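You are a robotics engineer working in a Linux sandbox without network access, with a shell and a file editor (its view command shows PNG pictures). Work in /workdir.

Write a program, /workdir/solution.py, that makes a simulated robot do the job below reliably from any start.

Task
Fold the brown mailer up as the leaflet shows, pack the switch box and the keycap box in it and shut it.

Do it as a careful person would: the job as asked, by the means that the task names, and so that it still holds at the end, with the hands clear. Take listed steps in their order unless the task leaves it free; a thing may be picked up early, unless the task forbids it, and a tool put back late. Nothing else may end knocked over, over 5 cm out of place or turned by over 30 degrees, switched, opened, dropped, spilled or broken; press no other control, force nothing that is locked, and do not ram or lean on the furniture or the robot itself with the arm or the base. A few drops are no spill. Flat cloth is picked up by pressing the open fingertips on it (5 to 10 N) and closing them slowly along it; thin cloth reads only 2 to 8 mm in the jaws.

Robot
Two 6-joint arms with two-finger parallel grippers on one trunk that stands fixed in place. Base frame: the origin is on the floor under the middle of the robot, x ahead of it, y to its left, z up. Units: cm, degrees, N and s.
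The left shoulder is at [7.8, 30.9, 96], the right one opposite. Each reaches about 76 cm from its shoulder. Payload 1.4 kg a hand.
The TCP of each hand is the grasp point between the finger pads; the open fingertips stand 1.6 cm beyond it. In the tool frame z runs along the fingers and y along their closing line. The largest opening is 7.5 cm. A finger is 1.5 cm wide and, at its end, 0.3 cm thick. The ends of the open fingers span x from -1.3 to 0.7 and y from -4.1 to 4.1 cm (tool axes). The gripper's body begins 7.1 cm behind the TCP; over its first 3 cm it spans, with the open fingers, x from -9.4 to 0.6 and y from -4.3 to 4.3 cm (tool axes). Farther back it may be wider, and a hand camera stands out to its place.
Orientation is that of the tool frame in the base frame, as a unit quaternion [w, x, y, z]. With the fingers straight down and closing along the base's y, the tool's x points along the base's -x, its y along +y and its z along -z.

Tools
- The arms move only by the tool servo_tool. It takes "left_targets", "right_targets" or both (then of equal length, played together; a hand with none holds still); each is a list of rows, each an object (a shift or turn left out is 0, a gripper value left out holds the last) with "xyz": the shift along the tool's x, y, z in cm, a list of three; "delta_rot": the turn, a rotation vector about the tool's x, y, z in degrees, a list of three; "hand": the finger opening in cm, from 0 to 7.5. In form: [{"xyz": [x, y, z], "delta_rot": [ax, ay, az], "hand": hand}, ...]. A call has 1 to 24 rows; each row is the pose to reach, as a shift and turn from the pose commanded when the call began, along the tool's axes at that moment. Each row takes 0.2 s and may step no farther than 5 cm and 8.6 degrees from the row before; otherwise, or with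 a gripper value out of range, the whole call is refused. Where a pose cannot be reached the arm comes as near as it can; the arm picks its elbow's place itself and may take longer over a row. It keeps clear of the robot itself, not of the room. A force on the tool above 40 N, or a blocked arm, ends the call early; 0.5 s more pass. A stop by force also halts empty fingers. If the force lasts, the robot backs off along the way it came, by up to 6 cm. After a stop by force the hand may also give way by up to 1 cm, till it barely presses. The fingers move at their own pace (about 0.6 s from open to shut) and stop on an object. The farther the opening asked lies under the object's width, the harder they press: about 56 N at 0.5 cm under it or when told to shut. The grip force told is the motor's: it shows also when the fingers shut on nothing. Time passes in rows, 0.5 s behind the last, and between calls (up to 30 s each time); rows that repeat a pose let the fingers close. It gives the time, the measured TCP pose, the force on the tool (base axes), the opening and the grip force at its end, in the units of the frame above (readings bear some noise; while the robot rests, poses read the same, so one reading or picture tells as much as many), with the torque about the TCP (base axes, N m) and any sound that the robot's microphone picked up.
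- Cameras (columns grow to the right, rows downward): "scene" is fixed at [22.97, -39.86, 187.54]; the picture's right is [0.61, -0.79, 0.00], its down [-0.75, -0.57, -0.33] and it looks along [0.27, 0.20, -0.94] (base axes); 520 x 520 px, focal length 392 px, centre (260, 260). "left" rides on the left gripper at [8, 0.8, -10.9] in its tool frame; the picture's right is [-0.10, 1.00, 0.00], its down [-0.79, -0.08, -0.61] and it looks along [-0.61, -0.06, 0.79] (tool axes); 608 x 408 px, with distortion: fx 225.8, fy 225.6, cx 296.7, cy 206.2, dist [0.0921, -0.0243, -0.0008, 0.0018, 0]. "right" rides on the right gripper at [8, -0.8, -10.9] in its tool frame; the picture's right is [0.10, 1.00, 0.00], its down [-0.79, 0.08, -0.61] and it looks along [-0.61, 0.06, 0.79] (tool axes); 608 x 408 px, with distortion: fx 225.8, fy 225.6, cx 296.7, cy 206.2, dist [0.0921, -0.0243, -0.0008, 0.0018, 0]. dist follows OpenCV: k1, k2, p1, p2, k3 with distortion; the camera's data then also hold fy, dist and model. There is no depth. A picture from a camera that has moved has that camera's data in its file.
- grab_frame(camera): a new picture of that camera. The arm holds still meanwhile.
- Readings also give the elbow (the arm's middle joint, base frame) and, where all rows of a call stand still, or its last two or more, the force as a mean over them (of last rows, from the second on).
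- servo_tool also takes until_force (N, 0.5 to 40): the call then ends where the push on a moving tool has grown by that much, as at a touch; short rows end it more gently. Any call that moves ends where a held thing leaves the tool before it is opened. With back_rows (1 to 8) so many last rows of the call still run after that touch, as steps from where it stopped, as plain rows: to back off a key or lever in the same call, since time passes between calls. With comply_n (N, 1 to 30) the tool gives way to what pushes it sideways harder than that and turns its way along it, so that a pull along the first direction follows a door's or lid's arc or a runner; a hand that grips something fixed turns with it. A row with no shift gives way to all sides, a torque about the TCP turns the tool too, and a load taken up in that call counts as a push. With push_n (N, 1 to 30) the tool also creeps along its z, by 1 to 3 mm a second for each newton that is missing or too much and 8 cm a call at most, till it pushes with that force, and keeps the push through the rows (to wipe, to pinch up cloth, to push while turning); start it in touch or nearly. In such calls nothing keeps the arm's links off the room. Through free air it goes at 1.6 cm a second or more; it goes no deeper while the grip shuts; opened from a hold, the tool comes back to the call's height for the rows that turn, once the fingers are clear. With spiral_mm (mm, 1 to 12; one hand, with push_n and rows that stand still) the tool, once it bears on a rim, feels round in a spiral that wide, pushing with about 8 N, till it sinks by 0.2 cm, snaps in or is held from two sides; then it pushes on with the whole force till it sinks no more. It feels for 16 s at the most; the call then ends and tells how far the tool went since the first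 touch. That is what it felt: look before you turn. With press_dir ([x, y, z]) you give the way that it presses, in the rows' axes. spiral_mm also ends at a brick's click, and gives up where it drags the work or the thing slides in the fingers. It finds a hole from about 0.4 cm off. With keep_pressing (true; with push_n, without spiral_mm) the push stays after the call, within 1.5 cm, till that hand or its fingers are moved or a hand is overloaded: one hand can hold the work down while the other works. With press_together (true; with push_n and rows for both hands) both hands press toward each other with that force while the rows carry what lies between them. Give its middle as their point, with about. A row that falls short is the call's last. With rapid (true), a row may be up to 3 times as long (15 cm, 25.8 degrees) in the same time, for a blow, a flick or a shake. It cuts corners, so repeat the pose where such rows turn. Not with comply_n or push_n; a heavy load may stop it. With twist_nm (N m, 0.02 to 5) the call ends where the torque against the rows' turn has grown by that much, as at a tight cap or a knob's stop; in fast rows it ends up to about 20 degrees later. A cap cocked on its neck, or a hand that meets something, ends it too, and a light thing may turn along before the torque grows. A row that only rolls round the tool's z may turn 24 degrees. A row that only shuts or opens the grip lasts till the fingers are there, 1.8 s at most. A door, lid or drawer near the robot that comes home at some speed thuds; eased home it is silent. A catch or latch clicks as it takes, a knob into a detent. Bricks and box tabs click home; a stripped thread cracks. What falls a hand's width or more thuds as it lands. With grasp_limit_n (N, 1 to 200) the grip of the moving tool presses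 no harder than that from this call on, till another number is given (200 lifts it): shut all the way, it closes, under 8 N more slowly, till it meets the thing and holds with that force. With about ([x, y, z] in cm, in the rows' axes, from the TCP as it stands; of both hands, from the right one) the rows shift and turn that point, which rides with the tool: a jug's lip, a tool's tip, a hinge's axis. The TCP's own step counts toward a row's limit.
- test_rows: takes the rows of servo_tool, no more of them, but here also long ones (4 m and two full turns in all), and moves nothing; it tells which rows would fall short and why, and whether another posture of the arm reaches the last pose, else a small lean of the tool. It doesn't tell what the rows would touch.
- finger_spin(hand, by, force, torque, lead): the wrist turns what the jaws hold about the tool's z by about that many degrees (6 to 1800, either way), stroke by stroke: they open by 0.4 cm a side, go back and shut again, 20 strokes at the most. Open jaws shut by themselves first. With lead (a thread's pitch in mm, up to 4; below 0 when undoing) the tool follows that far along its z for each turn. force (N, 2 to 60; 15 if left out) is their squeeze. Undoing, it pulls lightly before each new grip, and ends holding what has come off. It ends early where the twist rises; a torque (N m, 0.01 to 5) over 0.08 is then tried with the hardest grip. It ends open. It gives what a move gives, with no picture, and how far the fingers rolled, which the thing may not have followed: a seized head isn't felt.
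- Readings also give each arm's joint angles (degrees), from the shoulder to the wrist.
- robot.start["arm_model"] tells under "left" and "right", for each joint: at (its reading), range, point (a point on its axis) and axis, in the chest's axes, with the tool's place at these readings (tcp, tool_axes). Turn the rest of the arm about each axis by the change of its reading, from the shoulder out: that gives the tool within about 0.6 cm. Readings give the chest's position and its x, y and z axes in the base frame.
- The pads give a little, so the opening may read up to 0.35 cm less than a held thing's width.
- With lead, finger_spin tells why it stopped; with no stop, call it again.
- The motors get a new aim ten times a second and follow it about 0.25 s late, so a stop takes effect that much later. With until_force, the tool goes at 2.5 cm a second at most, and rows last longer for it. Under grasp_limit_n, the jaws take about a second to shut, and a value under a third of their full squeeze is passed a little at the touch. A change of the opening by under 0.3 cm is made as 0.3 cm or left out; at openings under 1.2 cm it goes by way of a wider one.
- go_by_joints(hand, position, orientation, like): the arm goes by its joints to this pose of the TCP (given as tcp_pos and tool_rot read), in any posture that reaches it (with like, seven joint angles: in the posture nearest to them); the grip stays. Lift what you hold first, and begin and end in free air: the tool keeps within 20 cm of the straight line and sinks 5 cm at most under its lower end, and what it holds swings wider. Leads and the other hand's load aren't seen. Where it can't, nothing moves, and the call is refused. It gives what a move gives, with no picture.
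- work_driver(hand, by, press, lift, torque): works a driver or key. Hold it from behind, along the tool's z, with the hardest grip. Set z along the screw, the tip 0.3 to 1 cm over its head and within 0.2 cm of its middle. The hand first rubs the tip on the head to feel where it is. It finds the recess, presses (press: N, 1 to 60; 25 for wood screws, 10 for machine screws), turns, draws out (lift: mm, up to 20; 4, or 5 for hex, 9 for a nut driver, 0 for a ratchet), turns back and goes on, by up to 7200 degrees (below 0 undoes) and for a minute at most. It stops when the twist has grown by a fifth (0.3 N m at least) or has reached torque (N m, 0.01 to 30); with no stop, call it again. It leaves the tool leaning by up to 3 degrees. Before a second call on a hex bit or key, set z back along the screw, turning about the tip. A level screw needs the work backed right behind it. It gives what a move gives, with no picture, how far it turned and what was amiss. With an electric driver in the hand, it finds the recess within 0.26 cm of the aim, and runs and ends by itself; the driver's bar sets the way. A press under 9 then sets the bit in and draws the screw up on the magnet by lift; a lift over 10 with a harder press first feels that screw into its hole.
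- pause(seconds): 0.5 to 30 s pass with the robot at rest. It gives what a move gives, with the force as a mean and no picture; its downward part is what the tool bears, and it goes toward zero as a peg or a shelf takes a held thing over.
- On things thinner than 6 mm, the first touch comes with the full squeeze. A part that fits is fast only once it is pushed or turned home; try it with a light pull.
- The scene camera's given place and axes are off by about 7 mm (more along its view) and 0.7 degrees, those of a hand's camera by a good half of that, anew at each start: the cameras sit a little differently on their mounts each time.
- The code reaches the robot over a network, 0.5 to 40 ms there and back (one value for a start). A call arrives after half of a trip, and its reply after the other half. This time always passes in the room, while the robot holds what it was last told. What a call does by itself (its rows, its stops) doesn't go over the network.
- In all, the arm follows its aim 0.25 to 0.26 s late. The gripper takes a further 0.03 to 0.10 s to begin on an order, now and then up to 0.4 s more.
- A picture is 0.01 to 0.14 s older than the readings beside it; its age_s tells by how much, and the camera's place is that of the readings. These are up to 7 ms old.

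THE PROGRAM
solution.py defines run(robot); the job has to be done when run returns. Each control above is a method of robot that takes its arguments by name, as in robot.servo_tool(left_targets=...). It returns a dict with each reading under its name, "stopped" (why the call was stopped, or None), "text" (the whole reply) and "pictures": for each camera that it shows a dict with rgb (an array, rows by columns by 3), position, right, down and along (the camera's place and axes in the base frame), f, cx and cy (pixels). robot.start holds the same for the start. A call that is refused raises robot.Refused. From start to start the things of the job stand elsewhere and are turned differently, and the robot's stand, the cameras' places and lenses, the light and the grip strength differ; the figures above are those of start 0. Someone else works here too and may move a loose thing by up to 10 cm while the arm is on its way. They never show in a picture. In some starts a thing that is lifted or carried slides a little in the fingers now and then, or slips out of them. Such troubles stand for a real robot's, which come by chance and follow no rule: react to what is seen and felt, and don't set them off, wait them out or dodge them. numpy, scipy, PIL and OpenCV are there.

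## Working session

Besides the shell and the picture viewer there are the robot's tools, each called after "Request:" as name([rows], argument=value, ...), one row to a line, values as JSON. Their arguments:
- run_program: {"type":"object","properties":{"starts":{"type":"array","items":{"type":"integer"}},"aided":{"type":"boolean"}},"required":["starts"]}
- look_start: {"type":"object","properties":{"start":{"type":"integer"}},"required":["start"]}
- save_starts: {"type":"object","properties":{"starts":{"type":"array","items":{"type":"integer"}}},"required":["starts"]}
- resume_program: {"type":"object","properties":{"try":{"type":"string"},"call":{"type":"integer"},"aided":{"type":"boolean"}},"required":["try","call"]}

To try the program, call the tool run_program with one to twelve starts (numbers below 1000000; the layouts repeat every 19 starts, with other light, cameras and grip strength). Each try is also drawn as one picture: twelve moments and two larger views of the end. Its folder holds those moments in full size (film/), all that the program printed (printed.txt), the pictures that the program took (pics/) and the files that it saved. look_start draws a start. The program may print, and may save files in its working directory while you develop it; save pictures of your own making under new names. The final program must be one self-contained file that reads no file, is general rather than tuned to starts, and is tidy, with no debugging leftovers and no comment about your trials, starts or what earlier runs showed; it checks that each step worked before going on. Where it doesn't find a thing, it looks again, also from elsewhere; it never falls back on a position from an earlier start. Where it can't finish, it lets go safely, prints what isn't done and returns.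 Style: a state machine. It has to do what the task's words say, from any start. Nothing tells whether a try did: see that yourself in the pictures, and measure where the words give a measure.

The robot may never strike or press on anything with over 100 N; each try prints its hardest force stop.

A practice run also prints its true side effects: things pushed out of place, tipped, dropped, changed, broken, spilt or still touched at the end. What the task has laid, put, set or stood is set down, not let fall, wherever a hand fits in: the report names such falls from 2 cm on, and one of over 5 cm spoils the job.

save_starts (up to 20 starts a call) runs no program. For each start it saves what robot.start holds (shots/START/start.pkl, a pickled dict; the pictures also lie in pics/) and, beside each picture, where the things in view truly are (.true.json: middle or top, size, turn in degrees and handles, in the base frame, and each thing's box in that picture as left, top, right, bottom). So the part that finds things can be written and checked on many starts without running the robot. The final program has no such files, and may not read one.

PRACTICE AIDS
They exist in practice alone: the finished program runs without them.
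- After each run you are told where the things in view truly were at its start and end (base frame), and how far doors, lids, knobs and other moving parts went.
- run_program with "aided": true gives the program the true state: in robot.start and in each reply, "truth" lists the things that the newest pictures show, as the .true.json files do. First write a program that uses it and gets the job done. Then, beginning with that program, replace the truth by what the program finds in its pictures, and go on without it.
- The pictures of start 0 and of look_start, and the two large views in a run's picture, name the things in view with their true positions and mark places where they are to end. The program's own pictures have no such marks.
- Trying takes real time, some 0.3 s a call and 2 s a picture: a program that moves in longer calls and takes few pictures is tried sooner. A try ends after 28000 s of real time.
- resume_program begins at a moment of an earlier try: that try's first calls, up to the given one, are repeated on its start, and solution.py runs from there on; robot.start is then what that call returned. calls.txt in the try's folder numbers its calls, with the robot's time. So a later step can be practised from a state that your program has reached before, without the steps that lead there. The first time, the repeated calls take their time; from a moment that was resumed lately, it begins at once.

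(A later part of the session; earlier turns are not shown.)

Request:
run_program(starts=[0,2,4,8,11,16], aided=true)

```text
start 0: the program ran to its end; ended at 665 s after 378 calls; force stops 0; side effects: none; picture: runs/095_start0/film.png
truly, at the start (base frame, cm): brown mailer middle [44.0, -6.3, 74.1], turned -85.0 degrees; switch box middle [48.4, 21.3, 74.8], turned -147.0 degrees; brown mailer inside top [44.4, -6.3, 74.3], turned -85.0 degrees; keycap box middle [46.2, -34.2, 74.8], turned 161.0 degrees; screen spray middle [39.0, 40.6, 79.5], turned -90.0 degrees; air blower middle [38.5, 47.3, 79.8], turned -90.0 degrees; red lens brush middle [38.0, 53.8, 78.8], turned -90.0 degrees; putty pot middle [47.5, 43.3, 76.9], turned -90.0 degrees; lens fluid bottle middle [48.0, 50.3, 77.4], turned -90.0 degrees; swab tube middle [47.0, 55.6, 78.5], turned -90.0 degrees; folded teal t-shirt middle [51.4, -57.6, 76.9], turned -89.0 degrees; folded black t-shirt middle [53.1, -57.1, 74.9], turned -91.0 degrees; cleaning caddy middle [48.3, 47.8, 75.2], turned -90.0 degrees; brown mailer left inner wall middle [42.3, 11.7, 74.1], turned to -0.0 degrees (shut 90.0, open 0.0); brown mailer right inner wall middle [45.7, -24.4, 74.1], turned to -0.0 degrees (shut 90.0, open 0.0); brown mailer left wall top middle [42.6, 8.6, 74.1], turned to -0.0 degrees (shut 90.0, open 0.0)
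truly, at the end (base frame, cm): brown mailer middle [46.2, 0.2, 74.1], turned -89.0 degrees; switch box middle [47.9, 31.9, 74.8], turned -176.0 degrees; brown mailer inside top [46.6, 0.2, 74.3], turned -89.0 degrees; keycap box middle [46.2, -34.2, 74.8], turned 161.0 degrees; screen spray middle [39.0, 40.6, 79.5], turned -90.0 degrees; air blower middle [38.5, 47.3, 79.8], turned -90.0 degrees; putty pot middle [47.5, 43.3, 76.9], turned -90.0 degrees; red lens brush middle [38.0, 53.8, 78.8], turned -90.0 degrees; lens fluid bottle middle [48.0, 50.3, 77.4], turned -90.0 degrees; brown mailer right inner wall middle [46.4, -14.3, 78.9], turned to 52.9 degrees (shut 90.0, open 0.0); brown mailer left inner wall middle [45.9, 18.3, 74.3], turned to 1.2 degrees (shut 90.0, open 0.0); swab tube middle [47.0, 55.6, 78.5], turned -90.0 degrees; brown mailer right wall top middle [46.5, -14.5, 75.8], turned to 31.4 degrees (shut 90.0, open 0.0); cleaning caddy middle [48.3, 47.8, 75.2], turned -90.0 degrees; brown mailer left wall top middle [45.9, 15.2, 74.2], turned to 1.1 degrees (shut 90.0, open 0.0); brown mailer right front ear middle [43.1, -9.1, 77.1], turned to 71.5 degrees (shut 90.0, open 0.0)
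truly, parts that move: brown mailer left inner wall turns from 90 (shut) to 0 (open) degrees: -0 at the start, -0 to 1.4 on the way, 1.2 at the end; brown mailer right inner wall turns from 90 (shut) to 0 (open) degrees: -0 at the start, -0 to 111.8 on the way, 52.9 at the end; brown mailer left wall top turns from 90 (shut) to 0 (open) degrees: -0 at the start, -0.1 to 1.8 on the way, 1.1 at the end; brown mailer right front ear turns from 90 (shut) to 0 (open) degrees: -0 at the start, -14.7 to 121.8 on the way, 71.5 at the end; brown mailer front wall turns from 90 (shut) to 0 (open) degrees: 0 at the start, 0 to 143.5 on the way, 85.7 at the end; brown mailer right outer wall turns from 90 (shut) to 0 (open) degrees: -0 at the start, -0 to 90.2 on the way, 14.2 at the end; brown mailer right wall top turns from 90 (shut) to 0 (open) degrees: -0 at the start, -0 to 75.4 on the way, 31.4 at the end; brown mailer left front ear turns from 90 (shut) to 0 (open) degrees: -0 at the start, -17.3 to 168.1 on the way, 86.1 at the end
fold_side: the side wall's tab doesn't click in
fold_side: the side wall's tab doesn't click in
fold_side: the side wall's tab doesn't click in
fold_side: the side wall's tab doesn't click in
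Not done: the mailer isn't folded up; the switch box isn't packed; the keycap box isn't packed; the mailer isn't shut

start 2: the program ran to its end; ended at 813 s after 484 calls; force stops 0; side effects: none; picture: runs/095_start2/film.png
truly, at the start (base frame, cm): brown mailer middle [48.2, 6.2, 74.1], turned -62.0 degrees; switch box middle [37.6, 38.4, 74.8], turned -55.0 degrees; brown mailer inside top [48.5, 6.4, 74.3], turned -62.0 degrees; keycap box middle [44.9, -15.7, 74.8], turned 8.0 degrees; screen spray middle [39.0, 60.6, 79.5], turned -90.0 degrees; air blower middle [38.5, 67.3, 79.8], turned -90.0 degrees; red lens brush middle [38.0, 73.8, 78.8], turned -90.0 degrees; putty pot middle [47.5, 63.3, 76.9], turned -90.0 degrees; folded teal t-shirt middle [51.4, -37.6, 76.9], turned -89.0 degrees; lens fluid bottle middle [48.0, 70.3, 77.4], turned -90.0 degrees; swab tube middle [47.0, 75.6, 78.5], turned -90.0 degrees; folded black t-shirt middle [53.1, -37.1, 74.9], turned -91.0 degrees; cleaning caddy middle [48.3, 67.8, 75.2], turned -90.0 degrees; brown mailer left inner wall middle [39.8, 22.3, 74.1], turned to -0.0 degrees (shut 90.0, open 0.0); brown mailer right front ear middle [46.2, -7.0, 74.1], turned to -0.0 degrees (shut 90.0, open 0.0)
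truly, at the end (base frame, cm): brown mailer middle [45.5, 6.7, 74.1], turned -88.0 degrees; folded teal t-shirt middle [51.4, -37.6, 76.9], turned -89.0 degrees; folded black t-shirt middle [53.1, -37.1, 74.9], turned -91.0 degrees; brown mailer left wall top middle [45.2, 15.2, 80.0], turned to 80.0 degrees (shut 90.0, open 0.0); brown mailer left front ear middle [42.3, 15.1, 76.9], turned to 89.5 degrees (shut 90.0, open 0.0); brown mailer left outer wall middle [45.2, 15.5, 77.1], turned to 89.6 degrees (shut 90.0, open 0.0); screen spray middle [39.0, 60.6, 79.5], turned -90.0 degrees; brown mailer left inner wall middle [45.2, 14.8, 77.2], turned to 99.1 degrees (shut 90.0, open 0.0); brown mailer left lid wing middle [45.3, 14.0, 77.6], turned to 100.7 degrees (shut 90.0, open 0.0); brown mailer front wall middle [40.3, 6.5, 77.0], turned to 89.2 degrees (shut 90.0, open 0.0); brown mailer tuck flap middle [40.6, 6.5, 76.9], turned to 88.1 degrees (shut 90.0, open 0.0); brown mailer lid middle [45.5, 6.7, 79.7], turned to 91.4 degrees (shut 90.0, open 0.0); air blower middle [38.5, 67.3, 79.8], turned -90.0 degrees; putty pot middle [47.5, 63.3, 76.9], turned -90.0 degrees; brown mailer right wall top middle [45.7, -1.8, 80.0], turned to 76.0 degrees (shut 90.0, open 0.0); brown mailer right outer wall middle [45.7, -2.2, 77.1], turned to 89.7 degrees (shut 90.0, open 0.0)
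truly, parts that move: brown mailer left inner wall turns from 90 (shut) to 0 (open) degrees: -0 at the start, -0 to 108.2 on the way, 99.1 at the end; brown mailer right front ear turns from 90 (shut) to 0 (open) degrees: -0 at the start, -12.2 to 120.7 on the way, 89.5 at the end; brown mailer left front ear turns from 90 (shut) to 0 (open) degrees: -0 at the start, -14.3 to 168.8 on the way, 89.5 at the end; brown mailer left wall top turns from 90 (shut) to 0 (open) degrees: -0 at the start, -0 to 95.8 on the way, 80 at the end; brown mailer left outer wall turns from 90 (shut) to 0 (open) degrees: -0 at the start, -0 to 89.9 on the way, 89.6 at the end; brown mailer front wall turns from 90 (shut) to 0 (open) degrees: 0 at the start, 0 to 142.3 on the way, 89.2 at the end; brown mailer left back ear turns from 90 (shut) to 0 (open) degrees: 0 at the start, -23.2 to 147.6 on the way, 89.5 at the end; brown mailer back wall turns from 90 (shut) to 0 (open) degrees: -0 at the start, -0 to 145.1 on the way, 91.2 at the end
Done: the mailer is folded, packed and shut.

start 4: the program ran to its end; ended at 777 s after 466 calls; force stops 0; side effects: none; picture: runs/095_start4/film.png
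truly, at the start (base frame, cm): brown mailer middle [43.6, -2.8, 74.1], turned -94.0 degrees; switch box middle [50.5, 25.8, 74.8], turned -172.0 degrees; brown mailer inside top [44.0, -2.8, 74.3], turned -94.0 degrees; keycap box middle [44.3, -28.6, 74.8], turned 38.0 degrees; brown mailer right front ear middle [35.0, -12.9, 74.1], turned to -0.0 degrees (shut 90.0, open 0.0); brown mailer right inner wall middle [42.3, -20.9, 74.1], turned to -0.0 degrees (shut 90.0, open 0.0); brown mailer right wall top middle [42.5, -17.7, 74.1], turned to -0.0 degrees (shut 90.0, open 0.0); brown mailer right outer wall middle [42.8, -14.5, 74.1], turned to -0.0 degrees (shut 90.0, open 0.0); screen spray middle [44.0, 45.6, 79.5], turned -90.0 degrees; brown mailer right back ear middle [50.7, -14.1, 74.1], turned to 0.0 degrees (shut 90.0, open 0.0); brown mailer front wall middle [35.6, -2.2, 74.1], turned to 0.0 degrees (shut 90.0, open 0.0); air blower middle [43.5, 52.3, 79.8], turned -90.0 degrees; red lens brush middle [43.0, 58.8, 78.8], turned -90.0 degrees; brown mailer back wall middle [51.6, -3.4, 74.1], turned to -0.0 degrees (shut 90.0, open 0.0); brown mailer right lid wing middle [58.8, -13.7, 74.1], turned to 0.0 degrees (shut 90.0, open 0.0); putty pot middle [52.5, 48.3, 76.9], turned -90.0 degrees
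truly, at the end (base frame, cm): brown mailer middle [74.0, -17.5, 74.1], turned 90.0 degrees; switch box middle [54.1, 31.1, 74.8], turned 159.0 degrees; keycap box middle [44.5, -31.8, 74.8], turned 37.0 degrees; screen spray middle [44.0, 45.6, 79.5], turned -90.0 degrees; air blower middle [43.5, 52.3, 79.8], turned -90.0 degrees; red lens brush middle [43.0, 58.8, 78.8], turned -90.0 degrees; putty pot middle [52.5, 48.3, 76.9], turned -90.0 degrees; lens fluid bottle middle [53.0, 55.3, 77.4], turned -90.0 degrees; folded teal t-shirt middle [56.4, -52.6, 76.9], turned -89.0 degrees; folded black t-shirt middle [58.1, -52.1, 74.9], turned -91.0 degrees; swab tube middle [52.0, 60.6, 78.5], turned -90.0 degrees; brown mailer left lid wing middle [68.7, -27.3, 85.0], turned to -13.1 degrees (shut 90.0, open 0.0); cleaning caddy middle [53.3, 52.8, 75.2], turned -90.0 degrees; brown mailer tuck flap middle [69.5, -17.5, 92.5], turned to 0.8 degrees (shut 90.0, open 0.0); brown mailer lid middle [69.2, -17.5, 84.9], turned to 1.5 degrees (shut 90.0, open 0.0); brown mailer back wall middle [68.9, -17.5, 77.1], turned to 90.8 degrees (shut 90.0, open 0.0)
truly, parts that move: brown mailer right front ear turns from 90 (shut) to 0 (open) degrees: -0 at the start, -13.2 to 142.5 on the way, 89.5 at the end; brown mailer right inner wall turns from 90 (shut) to 0 (open) degrees: -0 at the start, -0 to 107 on the way, 98.1 at the end; brown mailer right wall top turns from 90 (shut) to 0 (open) degrees: -0 at the start, -0 to 91.6 on the way, 81.1 at the end; brown mailer right outer wall turns from 90 (shut) to 0 (open) degrees: -0 at the start, -0 to 90.1 on the way, 89.6 at the end; brown mailer right back ear turns from 90 (shut) to 0 (open) degrees: 0 at the start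, -23.9 to 145.9 on the way, 89.5 at the end; brown mailer front wall turns from 90 (shut) to 0 (open) degrees: 0 at the start, 0 to 142.8 on the way, 90.4 at the end; brown mailer back wall turns from 90 (shut) to 0 (open) degrees: -0 at the start, -0 to 145.1 on the way, 90.8 at the end; brown mailer right lid wing turns from 90 (shut) to 0 (open) degrees: 0 at the start, 0 to 1.2 on the way, 1 at the end
pack: the mailer isn't to be seen
pack: the mailer isn't to be seen
pack: the mailer doesn't stay where it was seen
recover: stopped in row 8 (left hand): the arm was blocked; the commanded pose is now the measured one
pack: the jaws read 0.00 cm at the front wall
pack: the jaws read 0.00 cm at the front wall
pack: the jaws read 0.00 cm at the front wall
pack: the jaws read 0.00 cm at the front wall
pack: the jaws read 0.00 cm at the front wall
Not done: the switch box isn't packed; the keycap box isn't packed; the mailer isn't shut

start 8: the program ran to its end; ended at 889 s after 539 calls; force stops 1, the hardest at 40 N; side effects: none; picture: runs/095_start8/film.png
truly, at the start (base frame, cm): brown mailer middle [48.2, -2.8, 74.1], turned -76.0 degrees; switch box middle [53.2, 27.2, 74.8], turned 153.0 degrees; brown mailer inside top [48.6, -2.7, 74.3], turned -76.0 degrees; keycap box middle [52.0, -28.7, 74.8], turned -35.0 degrees; brown mailer right front ear middle [43.1, -15.1, 74.1], turned to -0.0 degrees (shut 90.0, open 0.0); brown mailer right wall top middle [51.8, -17.4, 74.1], turned to -0.0 degrees (shut 90.0, open 0.0); brown mailer right inner wall middle [52.5, -20.5, 74.1], turned to -0.0 degrees (shut 90.0, open 0.0); brown mailer right outer wall middle [51.0, -14.3, 74.1], turned to -0.0 degrees (shut 90.0, open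 0.0); screen spray middle [44.0, 45.6, 79.5], turned -90.0 degrees; brown mailer front wall middle [40.5, -4.7, 74.1], turned to 0.0 degrees (shut 90.0, open 0.0); air blower middle [43.5, 52.3, 79.8], turned -90.0 degrees; red lens brush middle [43.0, 58.8, 78.8], turned -90.0 degrees; brown mailer right back ear middle [58.5, -11.4, 74.1], turned to 0.0 degrees (shut 90.0, open 0.0); putty pot middle [52.5, 48.3, 76.9], turned -90.0 degrees; brown mailer left front ear middle [38.0, 5.7, 74.1], turned to -0.0 degrees (shut 90.0, open 0.0); brown mailer back wall middle [56.1, -0.9, 74.1], turned to -0.0 degrees (shut 90.0, open 0.0)
truly, at the end (base frame, cm): switch box middle [54.8, 29.1, 74.8], turned 154.0 degrees; keycap box middle [52.8, -31.6, 74.8], turned -6.0 degrees; screen spray middle [44.0, 45.6, 79.5], turned -90.0 degrees; air blower middle [43.5, 52.3, 79.8], turned -90.0 degrees; putty pot middle [52.5, 48.3, 76.9], turned -90.0 degrees; red lens brush middle [43.0, 58.8, 78.8], turned -90.0 degrees; lens fluid bottle middle [53.0, 55.3, 77.4], turned -90.0 degrees; folded teal t-shirt middle [56.4, -52.6, 76.9], turned -89.0 degrees; folded black t-shirt middle [58.1, -52.1, 74.9], turned -91.0 degrees; swab tube middle [52.0, 60.6, 78.5], turned -90.0 degrees; cleaning caddy middle [53.3, 52.8, 75.2], turned -90.0 degrees; brown mailer left lid wing middle [70.2, -25.6, 85.0], turned to -16.7 degrees (shut 90.0, open 0.0); brown mailer tuck flap middle [71.5, -16.0, 92.5], turned to 0.0 degrees (shut 90.0, open 0.0); brown mailer lid middle [71.2, -16.0, 84.9], turned to 1.4 degrees (shut 90.0, open 0.0)
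truly, parts that move: brown mailer right front ear turns from 90 (shut) to 0 (open) degrees: -0 at the start, -13 to 126.3 on the way, 89.5 at the end; brown mailer right wall top turns from 90 (shut) to 0 (open) degrees: -0 at the start, -0 to 93.3 on the way, 78.3 at the end; brown mailer right inner wall turns from 90 (shut) to 0 (open) degrees: -0 at the start, -0 to 108.5 on the way, 100.8 at the end; brown mailer right outer wall turns from 90 (shut) to 0 (open) degrees: -0 at the start, -0 to 90.3 on the way, 89.6 at the end; brown mailer front wall turns from 90 (shut) to 0 (open) degrees: 0 at the start, 0 to 142.7 on the way, 89.4 at the end; brown mailer right back ear turns from 90 (shut) to 0 (open) degrees: 0 at the start, -24.1 to 145.6 on the way, 89.5 at the end; brown mailer left front ear turns from 90 (shut) to 0 (open) degrees: -0 at the start, -15.3 to 130.3 on the way, 89.4 at the end; brown mailer back wall turns from 90 (shut) to 0 (open) degrees: -0 at the start, -0 to 145.2 on the way, 90.8 at the end
fold_side: the side wall's tab doesn't click in
fold_side: stopped in row 4 (right hand): the force on the tool passed its limit at 40 N (the readings are from after the stop); the commanded pose is now the measured one
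pack: the mailer doesn't stay where it was seen
recover: left hand out of reach, approached as far as the arm can: row 2 (row 2: joint 3 at its end (1 is at the shoulder); short by 1.3 cm and 1.0 degrees)
recover: the switch box rests on something
recover: the switch box rests on something
recover: the switch box rests on something
recover: left hand out of reach, approached as far as the arm can: row 5 (row 5: the arm can't take that pose from this posture; short by 0.3 cm and 0.0 degrees)
recover: the switch box rests on something
recover: stopped in row 1 (left hand): the arm was blocked; the commanded pose is now the measured one
recover: left hand out of reach, approached as far as the arm can: row 1 (row 1: joint 4 at its end (1 is at the shoulder); short by 3.0 cm and 5.0 degrees)
pack: left hand out of reach, approached as far as the arm can: row 6 (row 6: the arm is stretched; short by 0.4 cm and 1.0 degrees)
pack: the jaws read 0.00 cm at the front wall
pack: the jaws read 0.00 cm at the front wall
pack: the jaws read 0.00 cm at the front wall
pack: the jaws read 0.00 cm at the front wall
pack: the jaws read 0.00 cm at the front wall
pack: the jaws read 0.00 cm at the front wall
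Not done: the switch box isn't packed; the keycap box isn't packed; the mailer isn't shut

start 11: the program ran to its end; ended at 619 s after 356 calls; force stops 0; side effects: none; picture: runs/095_start11/film.png
truly, at the start (base frame, cm): brown mailer middle [45.5, -0.2, 74.1], turned -117.0 degrees; switch box middle [51.0, 26.3, 74.8], turned 136.0 degrees; brown mailer inside top [45.9, -0.4, 74.3], turned -117.0 degrees; keycap box middle [48.6, -30.8, 74.8], turned -7.0 degrees; brown mailer right front ear middle [33.6, -6.2, 74.1], turned to -0.0 degrees (shut 90.0, open 0.0); brown mailer right inner wall middle [37.2, -16.4, 74.1], turned to -0.0 degrees (shut 90.0, open 0.0); brown mailer right wall top middle [38.7, -13.6, 74.1], turned to -0.0 degrees (shut 90.0, open 0.0); brown mailer right outer wall middle [40.2, -10.7, 74.1], turned to -0.0 degrees (shut 90.0, open 0.0); screen spray middle [44.0, 45.6, 79.5], turned -90.0 degrees; brown mailer right back ear middle [47.7, -13.4, 74.1], turned to 0.0 degrees (shut 90.0, open 0.0); air blower middle [43.5, 52.3, 79.8], turned -90.0 degrees; brown mailer front wall middle [38.4, 3.4, 74.1], turned to 0.0 degrees (shut 90.0, open 0.0); red lens brush middle [43.0, 58.8, 78.8], turned -90.0 degrees; brown mailer back wall middle [52.7, -3.9, 74.1], turned to -0.0 degrees (shut 90.0, open 0.0); brown mailer right lid wing middle [55.3, -16.2, 74.1], turned to 0.0 degrees (shut 90.0, open 0.0); putty pot middle [52.5, 48.3, 76.9], turned -90.0 degrees
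truly, at the end (base frame, cm): brown mailer middle [44.4, -2.2, 79.1], turned -85.0 degrees; switch box middle [55.0, 29.3, 74.8], turned 133.0 degrees; brown mailer inside top [44.6, -2.2, 78.8], turned -85.0 degrees; keycap box middle [48.6, -30.8, 74.8], turned -7.0 degrees; screen spray middle [44.0, 45.6, 79.5], turned -90.0 degrees; air blower middle [43.5, 52.3, 79.8], turned -90.0 degrees; brown mailer left inner wall middle [42.8, 15.9, 79.2], turned to 0.5 degrees (shut 90.0, open 0.0); brown mailer left wall top middle [43.0, 12.7, 79.1], turned to 0.3 degrees (shut 90.0, open 0.0); brown mailer right wall top middle [50.1, -14.3, 80.4], turned to 40.7 degrees (shut 90.0, open 0.0); brown mailer right front ear middle [47.1, -10.5, 82.9], turned to 89.3 degrees (shut 90.0, open 0.0); brown mailer right outer wall middle [47.5, -12.7, 79.7], turned to 49.7 degrees (shut 90.0, open 0.0); putty pot middle [52.5, 48.3, 76.9], turned -90.0 degrees; red lens brush middle [43.0, 58.8, 78.8], turned -90.0 degrees; brown mailer right inner wall middle [51.3, -11.6, 80.8], turned to 65.2 degrees (shut 90.0, open 0.0); brown mailer left outer wall middle [43.3, 9.5, 79.1], turned to -0.0 degrees (shut 90.0, open 0.0); brown mailer left front ear middle [45.5, 7.1, 83.1], turned to 71.4 degrees (shut 90.0, open 0.0)
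truly, parts that move: brown mailer right front ear turns from 90 (shut) to 0 (open) degrees: -0 at the start, -12.8 to 166.6 on the way, 89.3 at the end; brown mailer right inner wall turns from 90 (shut) to 0 (open) degrees: -0 at the start, -0 to 112 on the way, 65.2 at the end; brown mailer right wall top turns from 90 (shut) to 0 (open) degrees: -0 at the start, -0 to 76.1 on the way, 40.7 at the end; brown mailer right outer wall turns from 90 (shut) to 0 (open) degrees: -0 at the start, -0 to 90.1 on the way, 49.7 at the end; brown mailer right back ear turns from 90 (shut) to 0 (open) degrees: 0 at the start, -24 to 157.2 on the way, 87.9 at the end; brown mailer front wall turns from 90 (shut) to 0 (open) degrees: 0 at the start, 0 to 142.6 on the way, 85 at the end; brown mailer back wall turns from 90 (shut) to 0 (open) degrees: -0 at the start, -0 to 145.2 on the way, 80.4 at the end; brown mailer right lid wing turns from 90 (shut) to 0 (open) degrees: 0 at the start, 0 to 1.3 on the way, 1 at the end
fold_side: the side wall's tab doesn't click in
recover: the mailer isn't to be seen
recover: the mailer isn't to be seen
recover: the mailer isn't to be seen
recover: the mailer isn't to be seen
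recover: the mailer isn't to be seen
recover: the mailer isn't to be seen
recover: the mailer isn't to be seen
recover: the mailer isn't to be seen
recover: the mailer isn't to be seen
recover: the mailer isn't to be seen
recover: the mailer isn't to be seen
recover: the mailer isn't to be seen
recover: the mailer isn't to be seen
recover: the mailer isn't to be seen
recover: the mailer isn't to be seen
recover: the mailer isn't to be seen
recover: the mailer isn't to be seen
recover: the mailer isn't to be seen
recover: the mailer isn't to be seen
recover: the mailer isn't to be seen
Not done: the mailer isn't folded up; the switch box isn't packed; the keycap box isn't packed; the mailer isn't shut

start 16: the program ran to its end; ended at 779 s after 465 calls; force stops 0; side effects: none; picture: runs/095_start16/film.png
truly, at the start (base frame, cm): brown mailer middle [45.0, -4.2, 74.1], turned -90.0 degrees; switch box middle [34.4, 26.3, 74.8], turned 19.0 degrees; brown mailer inside top [45.4, -4.2, 74.3], turned -90.0 degrees; keycap box middle [31.9, -25.0, 74.8], turned 150.0 degrees; brown mailer left front ear middle [37.0, 6.5, 74.1], turned to -0.0 degrees (shut 90.0, open 0.0); brown mailer right front ear middle [37.1, -14.9, 74.1], turned to -0.0 degrees (shut 90.0, open 0.0); brown mailer front wall middle [36.9, -4.2, 74.1], turned to 0.0 degrees (shut 90.0, open 0.0); brown mailer left outer wall middle [44.9, 7.6, 74.1], turned to -0.0 degrees (shut 90.0, open 0.0); brown mailer left wall top middle [44.9, 10.8, 74.1], turned to -0.0 degrees (shut 90.0, open 0.0); brown mailer left inner wall middle [44.8, 14.0, 74.1], turned to -0.0 degrees (shut 90.0, open 0.0); brown mailer right outer wall middle [45.0, -15.9, 74.1], turned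 to -0.0 degrees (shut 90.0, open 0.0); brown mailer right wall top middle [45.0, -19.1, 74.1], turned to -0.0 degrees (shut 90.0, open 0.0); brown mailer right inner wall middle [45.1, -22.3, 74.1], turned to -0.0 degrees (shut 90.0, open 0.0); brown mailer left back ear middle [52.8, 6.6, 74.1], turned to 0.0 degrees (shut 90.0, open 0.0); brown mailer right back ear middle [52.9, -14.8, 74.1], turned to 0.0 degrees (shut 90.0, open 0.0); brown mailer back wall middle [53.0, -4.1, 74.1], turned to -0.0 degrees (shut 90.0, open 0.0)
truly, at the end (base frame, cm): brown mailer middle [47.4, 0.5, 74.1], turned -86.0 degrees; folded teal t-shirt middle [46.4, -52.6, 76.9], turned -89.0 degrees; folded black t-shirt middle [48.1, -52.1, 74.9], turned -91.0 degrees; cleaning caddy middle [43.3, 52.8, 75.2], turned -90.0 degrees; brown mailer right wall top middle [48.0, -8.0, 80.0], turned to 77.7 degrees (shut 90.0, open 0.0); brown mailer left wall top middle [46.9, 9.0, 80.0], turned to 80.2 degrees (shut 90.0, open 0.0); brown mailer left front ear middle [43.9, 8.8, 76.9], turned to 89.4 degrees (shut 90.0, open 0.0); brown mailer right outer wall middle [48.0, -8.3, 77.1], turned to 89.6 degrees (shut 90.0, open 0.0); brown mailer left outer wall middle [46.8, 9.3, 77.1], turned to 89.6 degrees (shut 90.0, open 0.0); brown mailer right inner wall middle [48.0, -7.6, 77.3], turned to 101.4 degrees (shut 90.0, open 0.0); brown mailer left inner wall middle [46.9, 8.6, 77.2], turned to 99.0 degrees (shut 90.0, open 0.0); brown mailer left lid wing middle [47.0, 8.1, 77.6], turned to 92.3 degrees (shut 90.0, open 0.0); brown mailer front wall middle [42.3, 0.2, 77.0], turned to 89.2 degrees (shut 90.0, open 0.0); brown mailer tuck flap middle [42.6, 0.2, 76.9], turned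 to 88.2 degrees (shut 90.0, open 0.0); brown mailer lid middle [47.5, 0.5, 79.7], turned to 91.4 degrees (shut 90.0, open 0.0); brown mailer back wall middle [52.5, 0.8, 77.1], turned to 91.3 degrees (shut 90.0, open 0.0)
truly, parts that move: brown mailer left front ear turns from 90 (shut) to 0 (open) degrees: -0 at the start, -12.1 to 122.9 on the way, 89.4 at the end; brown mailer right front ear turns from 90 (shut) to 0 (open) degrees: -0 at the start, -10.1 to 126 on the way, 89.5 at the end; brown mailer front wall turns from 90 (shut) to 0 (open) degrees: 0 at the start, 0 to 141.3 on the way, 89.2 at the end; brown mailer left outer wall turns from 90 (shut) to 0 (open) degrees: -0 at the start, -0 to 89.9 on the way, 89.6 at the end; brown mailer left wall top turns from 90 (shut) to 0 (open) degrees: -0 at the start, -0 to 92 on the way, 80.2 at the end; brown mailer left inner wall turns from 90 (shut) to 0 (open) degrees: -0 at the start, -0 to 107.8 on the way, 99 at the end; brown mailer right outer wall turns from 90 (shut) to 0 (open) degrees: -0 at the start, -0 to 90.4 on the way, 89.6 at the end; brown mailer right wall top turns from 90 (shut) to 0 (open) degrees: -0 at the start, -0 to 86.5 on the way, 77.7 at the end
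squash_wing: the jaws read 0.34 cm at the lid and its wing
Done: the mailer is folded, packed and shut.
```

```bash
cd /workdir; dev/lg 6 '^==|SAY|FAIL|END|!' | sed -E 's/ t[0-9]+ M[^|]*//' | cut -c1-230
```

```text
#### runs/095_start0
== survey call 0
== calibrate call 3
== clear_table call 30
== place call 48
== lift_front call 59
== fold_front call 83
== fold_back call 100
== fold_ears 0 call 133| look 137 r q0.93 d-0.0,-0.3,-0.9 be-0/-11!| look 147 l q0.87 d-0.2,0.1,-1.0 be-0/-10!| look 155 l q0.95 d-0.0,-0.0,0.1 be-0/-10!| look 163 l q0.90 d-0.1,-0.1,-0.8 be-0/-10!
== fold_ears 1 call 163| look 177 r q0.95 d-0.0,-0.1,-0.6 be-0/-10!
== fold_side 1 call 193| SAY 222 fold_side: the side wall's tab doesn't click in
== recover call 222| look 232 lr q0.20 d6.3,0.5,1.4! i-52/65! fe-70/82! F96/85! t-61/41! be-72/87! w+-31/-24 L7/0| look 232 lr q0.99 d0.0,-0.1,-0.6 i-52/65! t-56/41!
== fold_side 1 call 233| look 248 r q0.88 d-0.1,-0.1,0.1 fe-78/87! t-49/41 be-104/88!| SAY 268 fold_side: the side wall's tab doesn't click in
== recover call 268
== fold_side 1 call 279| look 298 r q0.81 d-0.2,0.0,-0.2 fe-99/71! be-96/88| SAY 318 fold_side: the side wall's tab doesn't click in
== recover call 318| look 328 lr q0.88 d0.1,0.0,-0.7 i-60/53 fe-86/72! o--18/15! t-47/31!
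== fold_side 1 call 329| look 345 r q0.66 d-0.2,0.4,0.2 i-72/53! fe-88/71! be-102/88!| SAY 366 fold_side: the side wall's tab doesn't click in
== recover call 366| look 376 lr q0.97 d-0.0,-0.0,-0.4 i-63/53! t-20/31!
== fold_side 1 call 377| SAY 378 Not done: the mailer isn't folded up; the switch box isn't packed; the keycap box isn't packed; the mailer isn't shut
END 378 M46.2,0.2,1 fe-=72 i-=53 swi 47.9,31.9,74.8 key 46.2,-34.2,74.8|
#### runs/095_start11
== survey call 0
== calibrate call 3
== clear_table call 30
== place call 47| look 58 lr q0.25 d2.0,-0.7,7.6!| look 58 lr q0.12 d-7.8,-0.2,26.0!| look 58 lr q0.07 d-5.8,-3.7,37.8!
== place call 58
== lift_front call 69
== fold_front call 93
== fold_back call 113
== fold_ears 0 call 144| look 148 r q0.92 d-0.2,-0.2,0.4 be-0/-11! fe+3/-3| look 157 l q0.93 d-0.2,0.2,-0.6 be-0/-11!| look 165 l q0.88 d-0.4,-0.0,-0.2 be-0/-11!| look 173 l q0.92 d-0.3,0.0,-0.5 be-0/-11!
== fold_ears 1 call 173| look 187 r q0.92 d-0.1,-0.3,0.2 be-0/-11! fe+66/72| look 195 r q0.99 d0.0,-0.0,0.2 be-69/93!| look 203 r q0.97 d-0.1,-0.0,-0.1 be-67/93! fe+85/72!
== fold_side 1 call 203| look 210 r q0.93 d-0.3,-0.3,0.4 be-69/93! fe+86/72!| SAY 231 fold_side: the side wall's tab doesn't click in
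== recover call 231| look 241 lr q0.14 d0.3,1.3,-0.9! fe-45/89! t-12/41! o-39/50! be-59/88! F90/85| look 241 lr q0.40 d6.7,1.1,1.5! i-41/65! o-41/50 be-82/88 F90/85 B87/80 fe+88/71!| look 241 lr q0.07 d5.4,2.7,-41.5! fe-81/89 i-49
== recover call 241| look 247 lr q0.11 d-0.7,1.4,-0.6! fe-56/89! i-31/65! o-41/50 F90/85| look 247 lr q0.31 d6.4,-1.1,-1.0! i-38/65! be-69/88! fe+88/71!| SAY 247 recover: the mailer isn't to be seen
== recover call 247| look 253 lr q0.17 d1.2,1.3,-0.7! fe-75/89! i-44/65! t-17/41! o-39/50! be-64/88! F90/85 B90/80! fe+89/71!| look 253 lr q0.29 d6.9,1.0,2.3! i-43/65! o-34/50! B86/80 fe+87/71!| look 253 lr q0.20 d6.3,4.1,-63.9! f
== recover call 253| look 259 lr q0.14 d0.3,1.2,-0.9! fe-45/89! i-50/65! t-21/41! o-43/50 be-54/88! F90/85 B86/80 fe+95/71!| look 259 lr q0.34 d6.4,1.0,0.9! i-40/65! o-42/50 be-81/88 F90/85 B88/80 fe+87/71!| look 259 lr q0.17 d7.6
== recover call 259| look 265 lr q0.10 d-0.1,1.8,-0.4! fe-52/89! i-35/65! t-33/41 o-41/50 be-58/88! F90/85 fe+78/71| look 265 lr q0.37 d6.5,-0.2,-0.8! fe-76/89! i-23/65! t-31/41! be-58/88! fe+86/71!| look 265 lr q0.18 d8.8,3.8,-94
== recover call 265| look 271 lr q0.12 d-0.3,2.0,-0.8! fe-48/89! i-45/65! t-17/41! o-35/50! be-53/88! F90/85 fe+80/71| look 271 lr q0.34 d6.7,1.0,1.7! i-21/65! t-35/41 o-40/50! B90/80! fe+64/71| look 271 lr q0.20 d6.8,4.0,-61.3! f
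== recover call 271| look 277 lr q0.17 d1.1,1.2,-0.6! fe-83/89 i-41/65! o-38/50! be-63/88! F90/85 B90/80! fe+92/71!| look 277 lr q0.41 d6.7,1.2,1.8! i-46/65! t-33/41 o-41/50 be-77/88! B85/80 fe+48/71!| look 277 lr q0.14 d6.3,3.7,-
== recover call 277| look 283 lr q0.10 d-0.0,2.1,0.1! fe-52/89! i-36/65! t-33/41 o-38/50! be-73/88! F90/85 fe+83/71!| look 283 lr q0.30 d6.4,1.1,-0.5! fe-79/89! i-39/65! t-36/41 o-36/50! fe+92/71!| look 283 lr q0.14 d5.5,-2.1,-36.
== recover call 283| look 289 lr q0.12 d0.4,1.5,-0.9! fe-61/89! i-38/65! t-15/41! o-37/50! be-56/88! F90/85 B86/80 fe+97/71!| look 289 lr q0.41 d6.8,0.8,1.2! i-21/65! t-21/41! B92/80! fe+87/71!| look 289 lr q0.20 d6.3,5.2,-72.3! f
== recover call 289| look 295 lr q0.12 d-0.4,1.3,-1.0! fe-52/89! i-45/65! t-9/41! o-41/50 be-59/88! F90/85 fe+84/71!| look 295 lr q0.29 d6.3,0.7,-0.0! i-39/65! be-71/88! F90/85 B87/80 fe+84/71!| look 295 lr q0.14 d8.4,3.3,-44.8! i
== recover call 295| look 301 lr q0.12 d0.7,1.6,-0.2! fe-48/89! i-42/65! t-34/41 o-32/50! be-77/88! fe+88/71!| look 301 lr q0.24 d5.6,0.5,2.1! fe-84/89 i-40/65! o-41/50 be-98/88! fe+82/71!| SAY 301 recover: the mailer isn't to be 
== recover call 301| look 307 lr q0.13 d0.4,1.4,-0.9! fe-65/89! i-44/65! o-29/50! be-68/88! F90/85 B87/80 fe+96/71!| look 307 lr q0.33 d6.8,1.1,1.8! i-44/65! t-9/41! o-42/50 fe+92/71!| look 307 lr q0.17 d7.5,4.0,-54.1! t-79/41! o-
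== recover call 307| look 313 lr q0.13 d0.4,1.4,-0.9! fe-65/89! i-42/65! t-16/41! o-41/50 be-65/88! F90/85| look 313 lr q0.41 d6.8,1.0,1.8! i-51/65! t-75/41! o-43/50 F90/85 fe+91/71!| look 313 lr q0.14 d6.4,1.4,-44.9! fe-80/89 i-5
== recover call 313| look 319 lr q0.10 d-0.6,1.4,-0.6! fe-60/89! i-31/65! o-41/50 F90/85 fe+79/71| look 319 lr q0.38 d6.5,-1.1,-0.7! i-35/65! be-69/88! fe+88/71!| SAY 319 recover: the mailer isn't to be seen
== recover call 319| look 325 lr q0.15 d1.2,1.1,-0.7! fe-79/89! i-32/65! t-24/41! be-58/88! F90/85 B90/80! fe+92/71!| look 325 lr q0.33 d6.7,1.0,1.7! i-19/65! t-31/41! be-77/88! fe+87/71!| look 325 lr q0.20 d6.6,3.8,-54.3! fe-84/8
== recover call 325| look 331 lr q0.15 d0.4,1.2,-0.8! fe-49/89! i-9/65! t-5/41! o-57/50 be-54/88! F90/85 B86/80 fe+82/71!| look 331 lr q0.30 d6.3,0.8,-0.1! i-38/65! be-79/88 F90/85 B88/80 fe+46/71!| look 331 lr q0.16 d7.7,3.9,-53.
== recover call 331| look 337 lr q0.10 d0.0,1.7,-0.4! fe-52/89! i-36/65! t-33/41 o-41/50 be-82/88 F90/85 fe+84/71!| look 337 lr q0.14 d5.2,1.7,-136.1! fe-79/89! t-59/41! o-98/50! be-66/88! F91/85 fe+97/71!| look 337 lr q0.37 d6.6,
== recover call 337| look 343 lr q0.13 d-0.2,1.0,-0.9! fe-48/89! i-45/65! t-5/41! be-70/88! F90/85 fe+92/71!| look 343 lr q0.31 d6.7,0.8,2.0! i-38/65! t-47/41 o-37/50! be-77/88! B92/80! fe+84/71!| look 343 lr q0.13 d7.2,3.6,-53.7!
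== recover call 343| look 349 lr q0.17 d1.1,1.3,-0.7! fe-75/89! i-35/65! o-37/50! be-55/88! F90/85 B90/80! fe+97/71!| look 349 lr q0.35 d6.7,1.0,1.8! fe-95/89 i-36/65! o-42/50 be-82/88 B87/80 fe+50/71!| look 349 lr q0.18 d7.1,3.9,
== recover call 349| look 355 lr q0.12 d-0.1,1.8,-0.2! fe-52/89! i-37/65! t-30/41! o-38/50! F90/85 fe+80/71| look 355 lr q0.37 d6.5,0.9,-0.3! fe-75/89! i-35/65! t-59/41! o-37/50! be-99/88! fe+88/71!| look 355 lr q0.14 d5.2,-1.8,-3
== recover call 355| SAY 356 Not done: the mailer isn't folded up; the switch box isn't packed; the keycap box isn't packed; the mailer isn't shut
END 356 M44.4,-2.2,5 t74 fe+=71 fe-=89 i-=65 o-=50 swi 55.0,29.3,74.8 key 48.6,-30.8,74.8|
#### runs/095_start16
== survey call 0
== calibrate call 3
== clear_table call 30
== place call 30
== lift_front call 43
== fold_front call 69
== fold_back call 86
== fold_ears 0 call 121| look 125 r q0.91 d0.1,-0.0,-0.4 be-0/-10!| look 134 l q0.92 d0.1,0.1,-1.0 be-0/-10!| look 142 l q0.92 d-0.2,-0.2,-0.7 be-0/-10!| look 150 l q0.95 d-0.1,-0.1,-0.7 be-0/-10!
== fold_ears 1 call 150| look 166 r q0.91 d0.0,-0.6,-0.2 be-0/-10!| look 182 r q1.01 d0.1,-0.3,0.2 fe+79/72 be-69/82!
== fold_side 1 call 182| look 189 r q0.94 d0.0,-0.6,-0.6 fe+84/72! be-72/82!
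== fold_side 0 call 203
== pack 0 call 227
== pack 1 call 266
== bend_flap call 310| look 337 r q0.86 d0.2,-0.3,-1.2 w+-16/-4!
== set_flap call 343| look 346 r q0.85 d0.1,0.0,-2.8 w+-17/-3!| look 358 r q0.91 d0.2,0.0,-2.5 w+-17/-4!
== bend_wing 1 call 358| look 361 r q0.94 d0.0,-0.3,-0.3 w+-17/-4!
== squash_wing 1 call 368| look 371 r q0.90 d0.0,-0.3,-0.1 w+-17/-4! w-63/58| look 387 r q0.94 d-0.1,-0.3,-0.3 w+-17/-4!
== bend_wing 0 call 387
== squash_wing 0 call 404| SAY 419 squash_wing: the jaws read 0.34 cm at the lid and its wing
== recover call 419
== shut call 430| SAY 465 Done: the mailer is folded, packed and shut.
END 465 M47.4,0.5,4 fe+=89 fe-=90 i+=99 i-=101 o+=90 o-=90 w+=92 swi 47.6,0.4,75.1 key 47.5,0.4,76.8|
#### runs/095_start2
== survey call 0
== calibrate call 3
== clear_table call 30
== place call 51
== lift_front call 65
== fold_front call 91
== fold_back call 108
== fold_ears 0 call 155| look 159 r q0.94 d-0.2,-0.4,0.1 be-0/-10!| look 168 l q0.90 d-0.1,0.3,-0.6 be-0/-10!| look 176 l q0.99 d-0.3,0.0,-0.2 be-0/-10!| look 184 l q0.94 d-0.2,0.1,0.2 be-0/-10!
== fold_ears 1 call 184| look 198 r q0.97 d-0.1,-0.3,0.8 be-0/-10!
== fold_side 1 call 214
== fold_side 0 call 236
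== pack 0 call 259
== pack 1 call 294
== bend_flap call 339
== set_flap call 364
== bend_wing 1 call 377
== squash_wing 1 call 387
== bend_wing 0 call 407
== squash_wing 0 call 427
== shut call 446| SAY 484 Done: the mailer is folded, packed and shut.
END 484 M45.5,6.7,2 be+=90 T=88 F=89 fe+=90 i+=99 L=91 o+=90 w+=101 swi 45.5,7.0,75.1 key 45.4,6.2,76.8|
#### runs/095_start4
== survey call 0
== calibrate call 3
== clear_table call 30
== place call 63
== lift_front call 75
== fold_front call 99
== fold_back call 119
== fold_ears 0 call 149| look 153 r q0.91 d0.0,-0.2,-0.4 be-0/-10! fe+2/-3| look 161 l q0.89 d0.1,-0.1,-0.1 be-0/-10!| look 169 l q0.95 d-0.0,-0.3,0.6 be-0/-10!| look 177 l q0.96 d-0.0,-0.2,0.4 be-0/-10!
== fold_ears 1 call 177| look 191 r q0.93 d0.1,-0.4,0.3 be-0/-10!| look 207 r q0.97 d0.2,-0.2,0.1 be-70/86! fe+86/73!
== fold_side 1 call 207| look 214 r q0.98 d0.2,-0.4,0.0 be-72/86! fe+91/73!
== fold_side 0 call 231
== pack 0 call 252| look 276 l q0.00 d-6.4,9.1,-44.6! w+-21/-13| look 276 l q0.24 d-0.4,-1.6,11.1! w+-21/-13| look 276 l q0.26 d-3.6,-6.5,-83.8! w+-21/-13| look 276 l q0.22 d-1.3,-6.1,-53.0! w+-21/-13| SAY 276 pack: the mailer isn
== recover call 276| look 291 lr q0.03 d-7.0,9.4,-54.3! w+-21/-13 L-5/2| look 291 lr q0.40 d-3.6,3.4,-92.4! w+-23/-13!
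== pack 0 call 292| look 323 l q0.00 d-4.2,8.8,-48.6! w+-18/-13| look 323 l q0.58 d0.4,-1.4,-0.1! w+-18/-13| look 323 l q0.32 d-3.7,-3.3,-74.6! w+-18/-13| look 323 l q0.20 d-0.9,-5.3,-53.9! w+-18/-13| look 326 l q0.03 d-8.4,5.6,-4
== recover call 329| look 341 lr q0.26 d-5.3,-1.7,-94.0! w+-20/-13| look 341 lr q0.64 d-0.7,-0.8,-179.9! L10/1
== pack 0 call 342| look 347 l q0.22 d-3.1,-0.6,-27.0!| look 347 l q0.75 d0.3,-1.2,1.8!| look 347 l q0.27 d3.7,-5.0,-88.8!| look 350 l q0.05 d-3.3,-0.5,-9.2!| look 350 l q0.86 d-0.4,-1.6,-0.3! L8/2| look 350 l q0.92 d-0.3,-1.6,-0.
== recover call 353| SAY 354 recover: stopped in row 8 (left hand): the arm was blocked; the commanded pose is now the measured one
== recover call 354| look 362 lr q0.93 d-0.7,-1.2,-0.4!
== pack 0 call 363| look 368 l q0.27 d-3.1,-0.5,4.6!| look 368 l q0.93 d0.5,-2.5,0.3!| look 371 l q0.75 d0.7,-2.5,0.3!| SAY 374 pack: the jaws read 0.00 cm at the front wall
== recover call 374| look 383 lr q0.91 d-0.7,-1.4,-0.6!
== pack 0 call 384| look 389 l q0.84 d-1.9,-1.1,-0.7! L18/2!| SAY 394 pack: the jaws read 0.00 cm at the front wall
== recover call 394| look 403 lr q0.91 d-0.6,-1.2,-1.0!
== pack 0 call 404| look 409 l q0.95 d0.1,-2.2,0.2!| SAY 412 pack: the jaws read 0.00 cm at the front wall
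== recover call 412| look 421 lr q0.92 d-0.7,-1.2,-0.5!
== pack 0 call 422| look 427 l q0.87 d0.6,-2.3,0.6!| SAY 432 pack: the jaws read 0.00 cm at the front wall
== recover call 432| look 441 lr q0.91 d-1.0,-1.3,-0.5!
== pack 0 call 442| look 447 l q0.93 d1.3,-2.8,0.9! L-7/2| look 450 l q0.94 d0.7,-2.5,0.5!| SAY 455 pack: the jaws read 0.00 cm at the front wall
== recover call 455| look 464 lr q0.90 d-0.7,-1.2,-0.8!
== pack 0 call 465| SAY 466 Not done: the switch box isn't packed; the keycap box isn't packed; the mailer isn't shut
END 466 M74.0,-17.5,-180 w+=-13 swi 54.1,31.1,74.8 key 44.5,-31.8,74.8|
#### runs/095_start8
== survey call 0
== calibrate call 3
== clear_table call 30
== place call 63
== lift_front call 77
== fold_front call 102
== fold_back call 120
== fold_ears 0 call 150| look 154 r q0.99 d-0.1,-0.0,0.6 be-0/-11! fe+4/-3| look 164 l q0.92 d-0.1,0.0,-0.4 be-0/-11!| look 172 l q0.93 d-0.2,0.0,0.2 be-0/-11! fe+3/-3| look 180 l q0.97 d-0.2,0.0,0.0 be-0/-11!
== fold_ears 1 call 180| look 194 r q0.87 d-0.2,0.0,0.7 be-0/-11!| look 210 r q0.98 d-0.1,-0.0,0.1 be-69/86!
== fold_side 1 call 210| look 217 r q0.95 d-0.3,-0.1,0.4 be-71/86! fe+84/76
== fold_side 0 call 234| SAY 261 fold_side: the side wall's tab doesn't click in
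== recover call 261| look 271 lr q1.00 d-0.2,-0.0,-0.0 fe+82/89 i+89/99! t+97/80!
== fold_side 0 call 272| look 276 r q0.96 d0.1,0.1,-0.1 fe+35/89! t+112/80!| SAY 281 fold_side: stopped in row 4 (right hand): the force on the tool passed its limit at 40 N (the readings are from after the stop); the commanded po
== recover call 281| look 289 lr q0.98 d-0.1,-0.0,0.5 fe+82/89 i+86/100! t+100/80!
== fold_side 0 call 290| look 294 r q0.94 d0.0,0.1,0.2 fe+98/89! t+113/80!| look 300 l q0.93 d0.1,-0.0,0.6 fe+120/89! i+83/100!
== pack 0 call 317| look 343 l q0.02 d-4.4,8.7,-54.0! w+-24/-17| look 343 l q0.10 d-3.7,-1.3,-85.1! w+-24/-17 L-4/2| look 343 l q0.11 d-1.0,-5.9,-65.3! w+-24/-17| look 346 l q0.00 d-8.7,4.6,-31.0! w+-24/-16| look 346 l q0.76 d1.7,
== recover call 349| SAY 350 recover: left hand out of reach, approached as far as the arm can: row 2 (row 2: joint 3 at its end (1 is at the shoulder); short by 1.3 cm and 1.0 degrees)
== recover call 350| SAY 360 recover: the switch box rests on something
== recover call 360| SAY 369 recover: the switch box rests on something
== recover call 369| SAY 378 recover: the switch box rests on something
== recover call 378| SAY 379 recover: left hand out of reach, approached as far as the arm can: row 5 (row 5: the arm can't take that pose from this posture; short by 0.3 cm and 0.0 degrees)
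== recover call 379| SAY 388 recover: the switch box rests on something
== recover call 388| SAY 391 recover: stopped in row 1 (left hand): the arm was blocked; the commanded pose is now the measured one
== recover call 391| SAY 392 recover: left hand out of reach, approached as far as the arm can: row 1 (row 1: joint 4 at its end (1 is at the shoulder); short by 3.0 cm and 5.0 degrees)
== recover call 392
== pack 0 call 408| SAY 411 pack: left hand out of reach, approached as far as the arm can: row 6 (row 6: the arm is stretched; short by 0.4 cm and 1.0 degrees)
== recover call 411
== pack 0 call 420| look 425 l q0.31 d-2.2,0.2,-6.3!| look 425 l q0.84 d0.8,-0.5,1.5! L-5/2| look 428 l q0.93 d1.0,-0.7,1.5! L-5/2| SAY 434 pack: the jaws read 0.00 cm at the front wall
== recover call 434
== pack 0 call 444| SAY 454 pack: the jaws read 0.00 cm at the front wall
== recover call 454
== pack 0 call 464| SAY 471 pack: the jaws read 0.00 cm at the front wall
== recover call 471
== pack 0 call 481| look 486 l q0.87 d0.8,-0.6,0.8! L-6/1| SAY 491 pack: the jaws read 0.00 cm at the front wall
== recover call 491
== pack 0 call 501| SAY 508 pack: the jaws read 0.00 cm at the front wall
== recover call 508
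== pack 0 call 518| look 523 l q0.75 d0.6,-0.9,0.3! w+-12/-17| SAY 528 pack: the jaws read 0.00 cm at the front wall
== recover call 528
== pack 0 call 538| SAY 539 Not done: the switch box isn't packed; the keycap box isn't packed; the mailer isn't shut
END 539 M76.1,-16.2,178 w+=-17 swi 54.8,29.1,74.8 key 52.8,-31.6,74.8|
```

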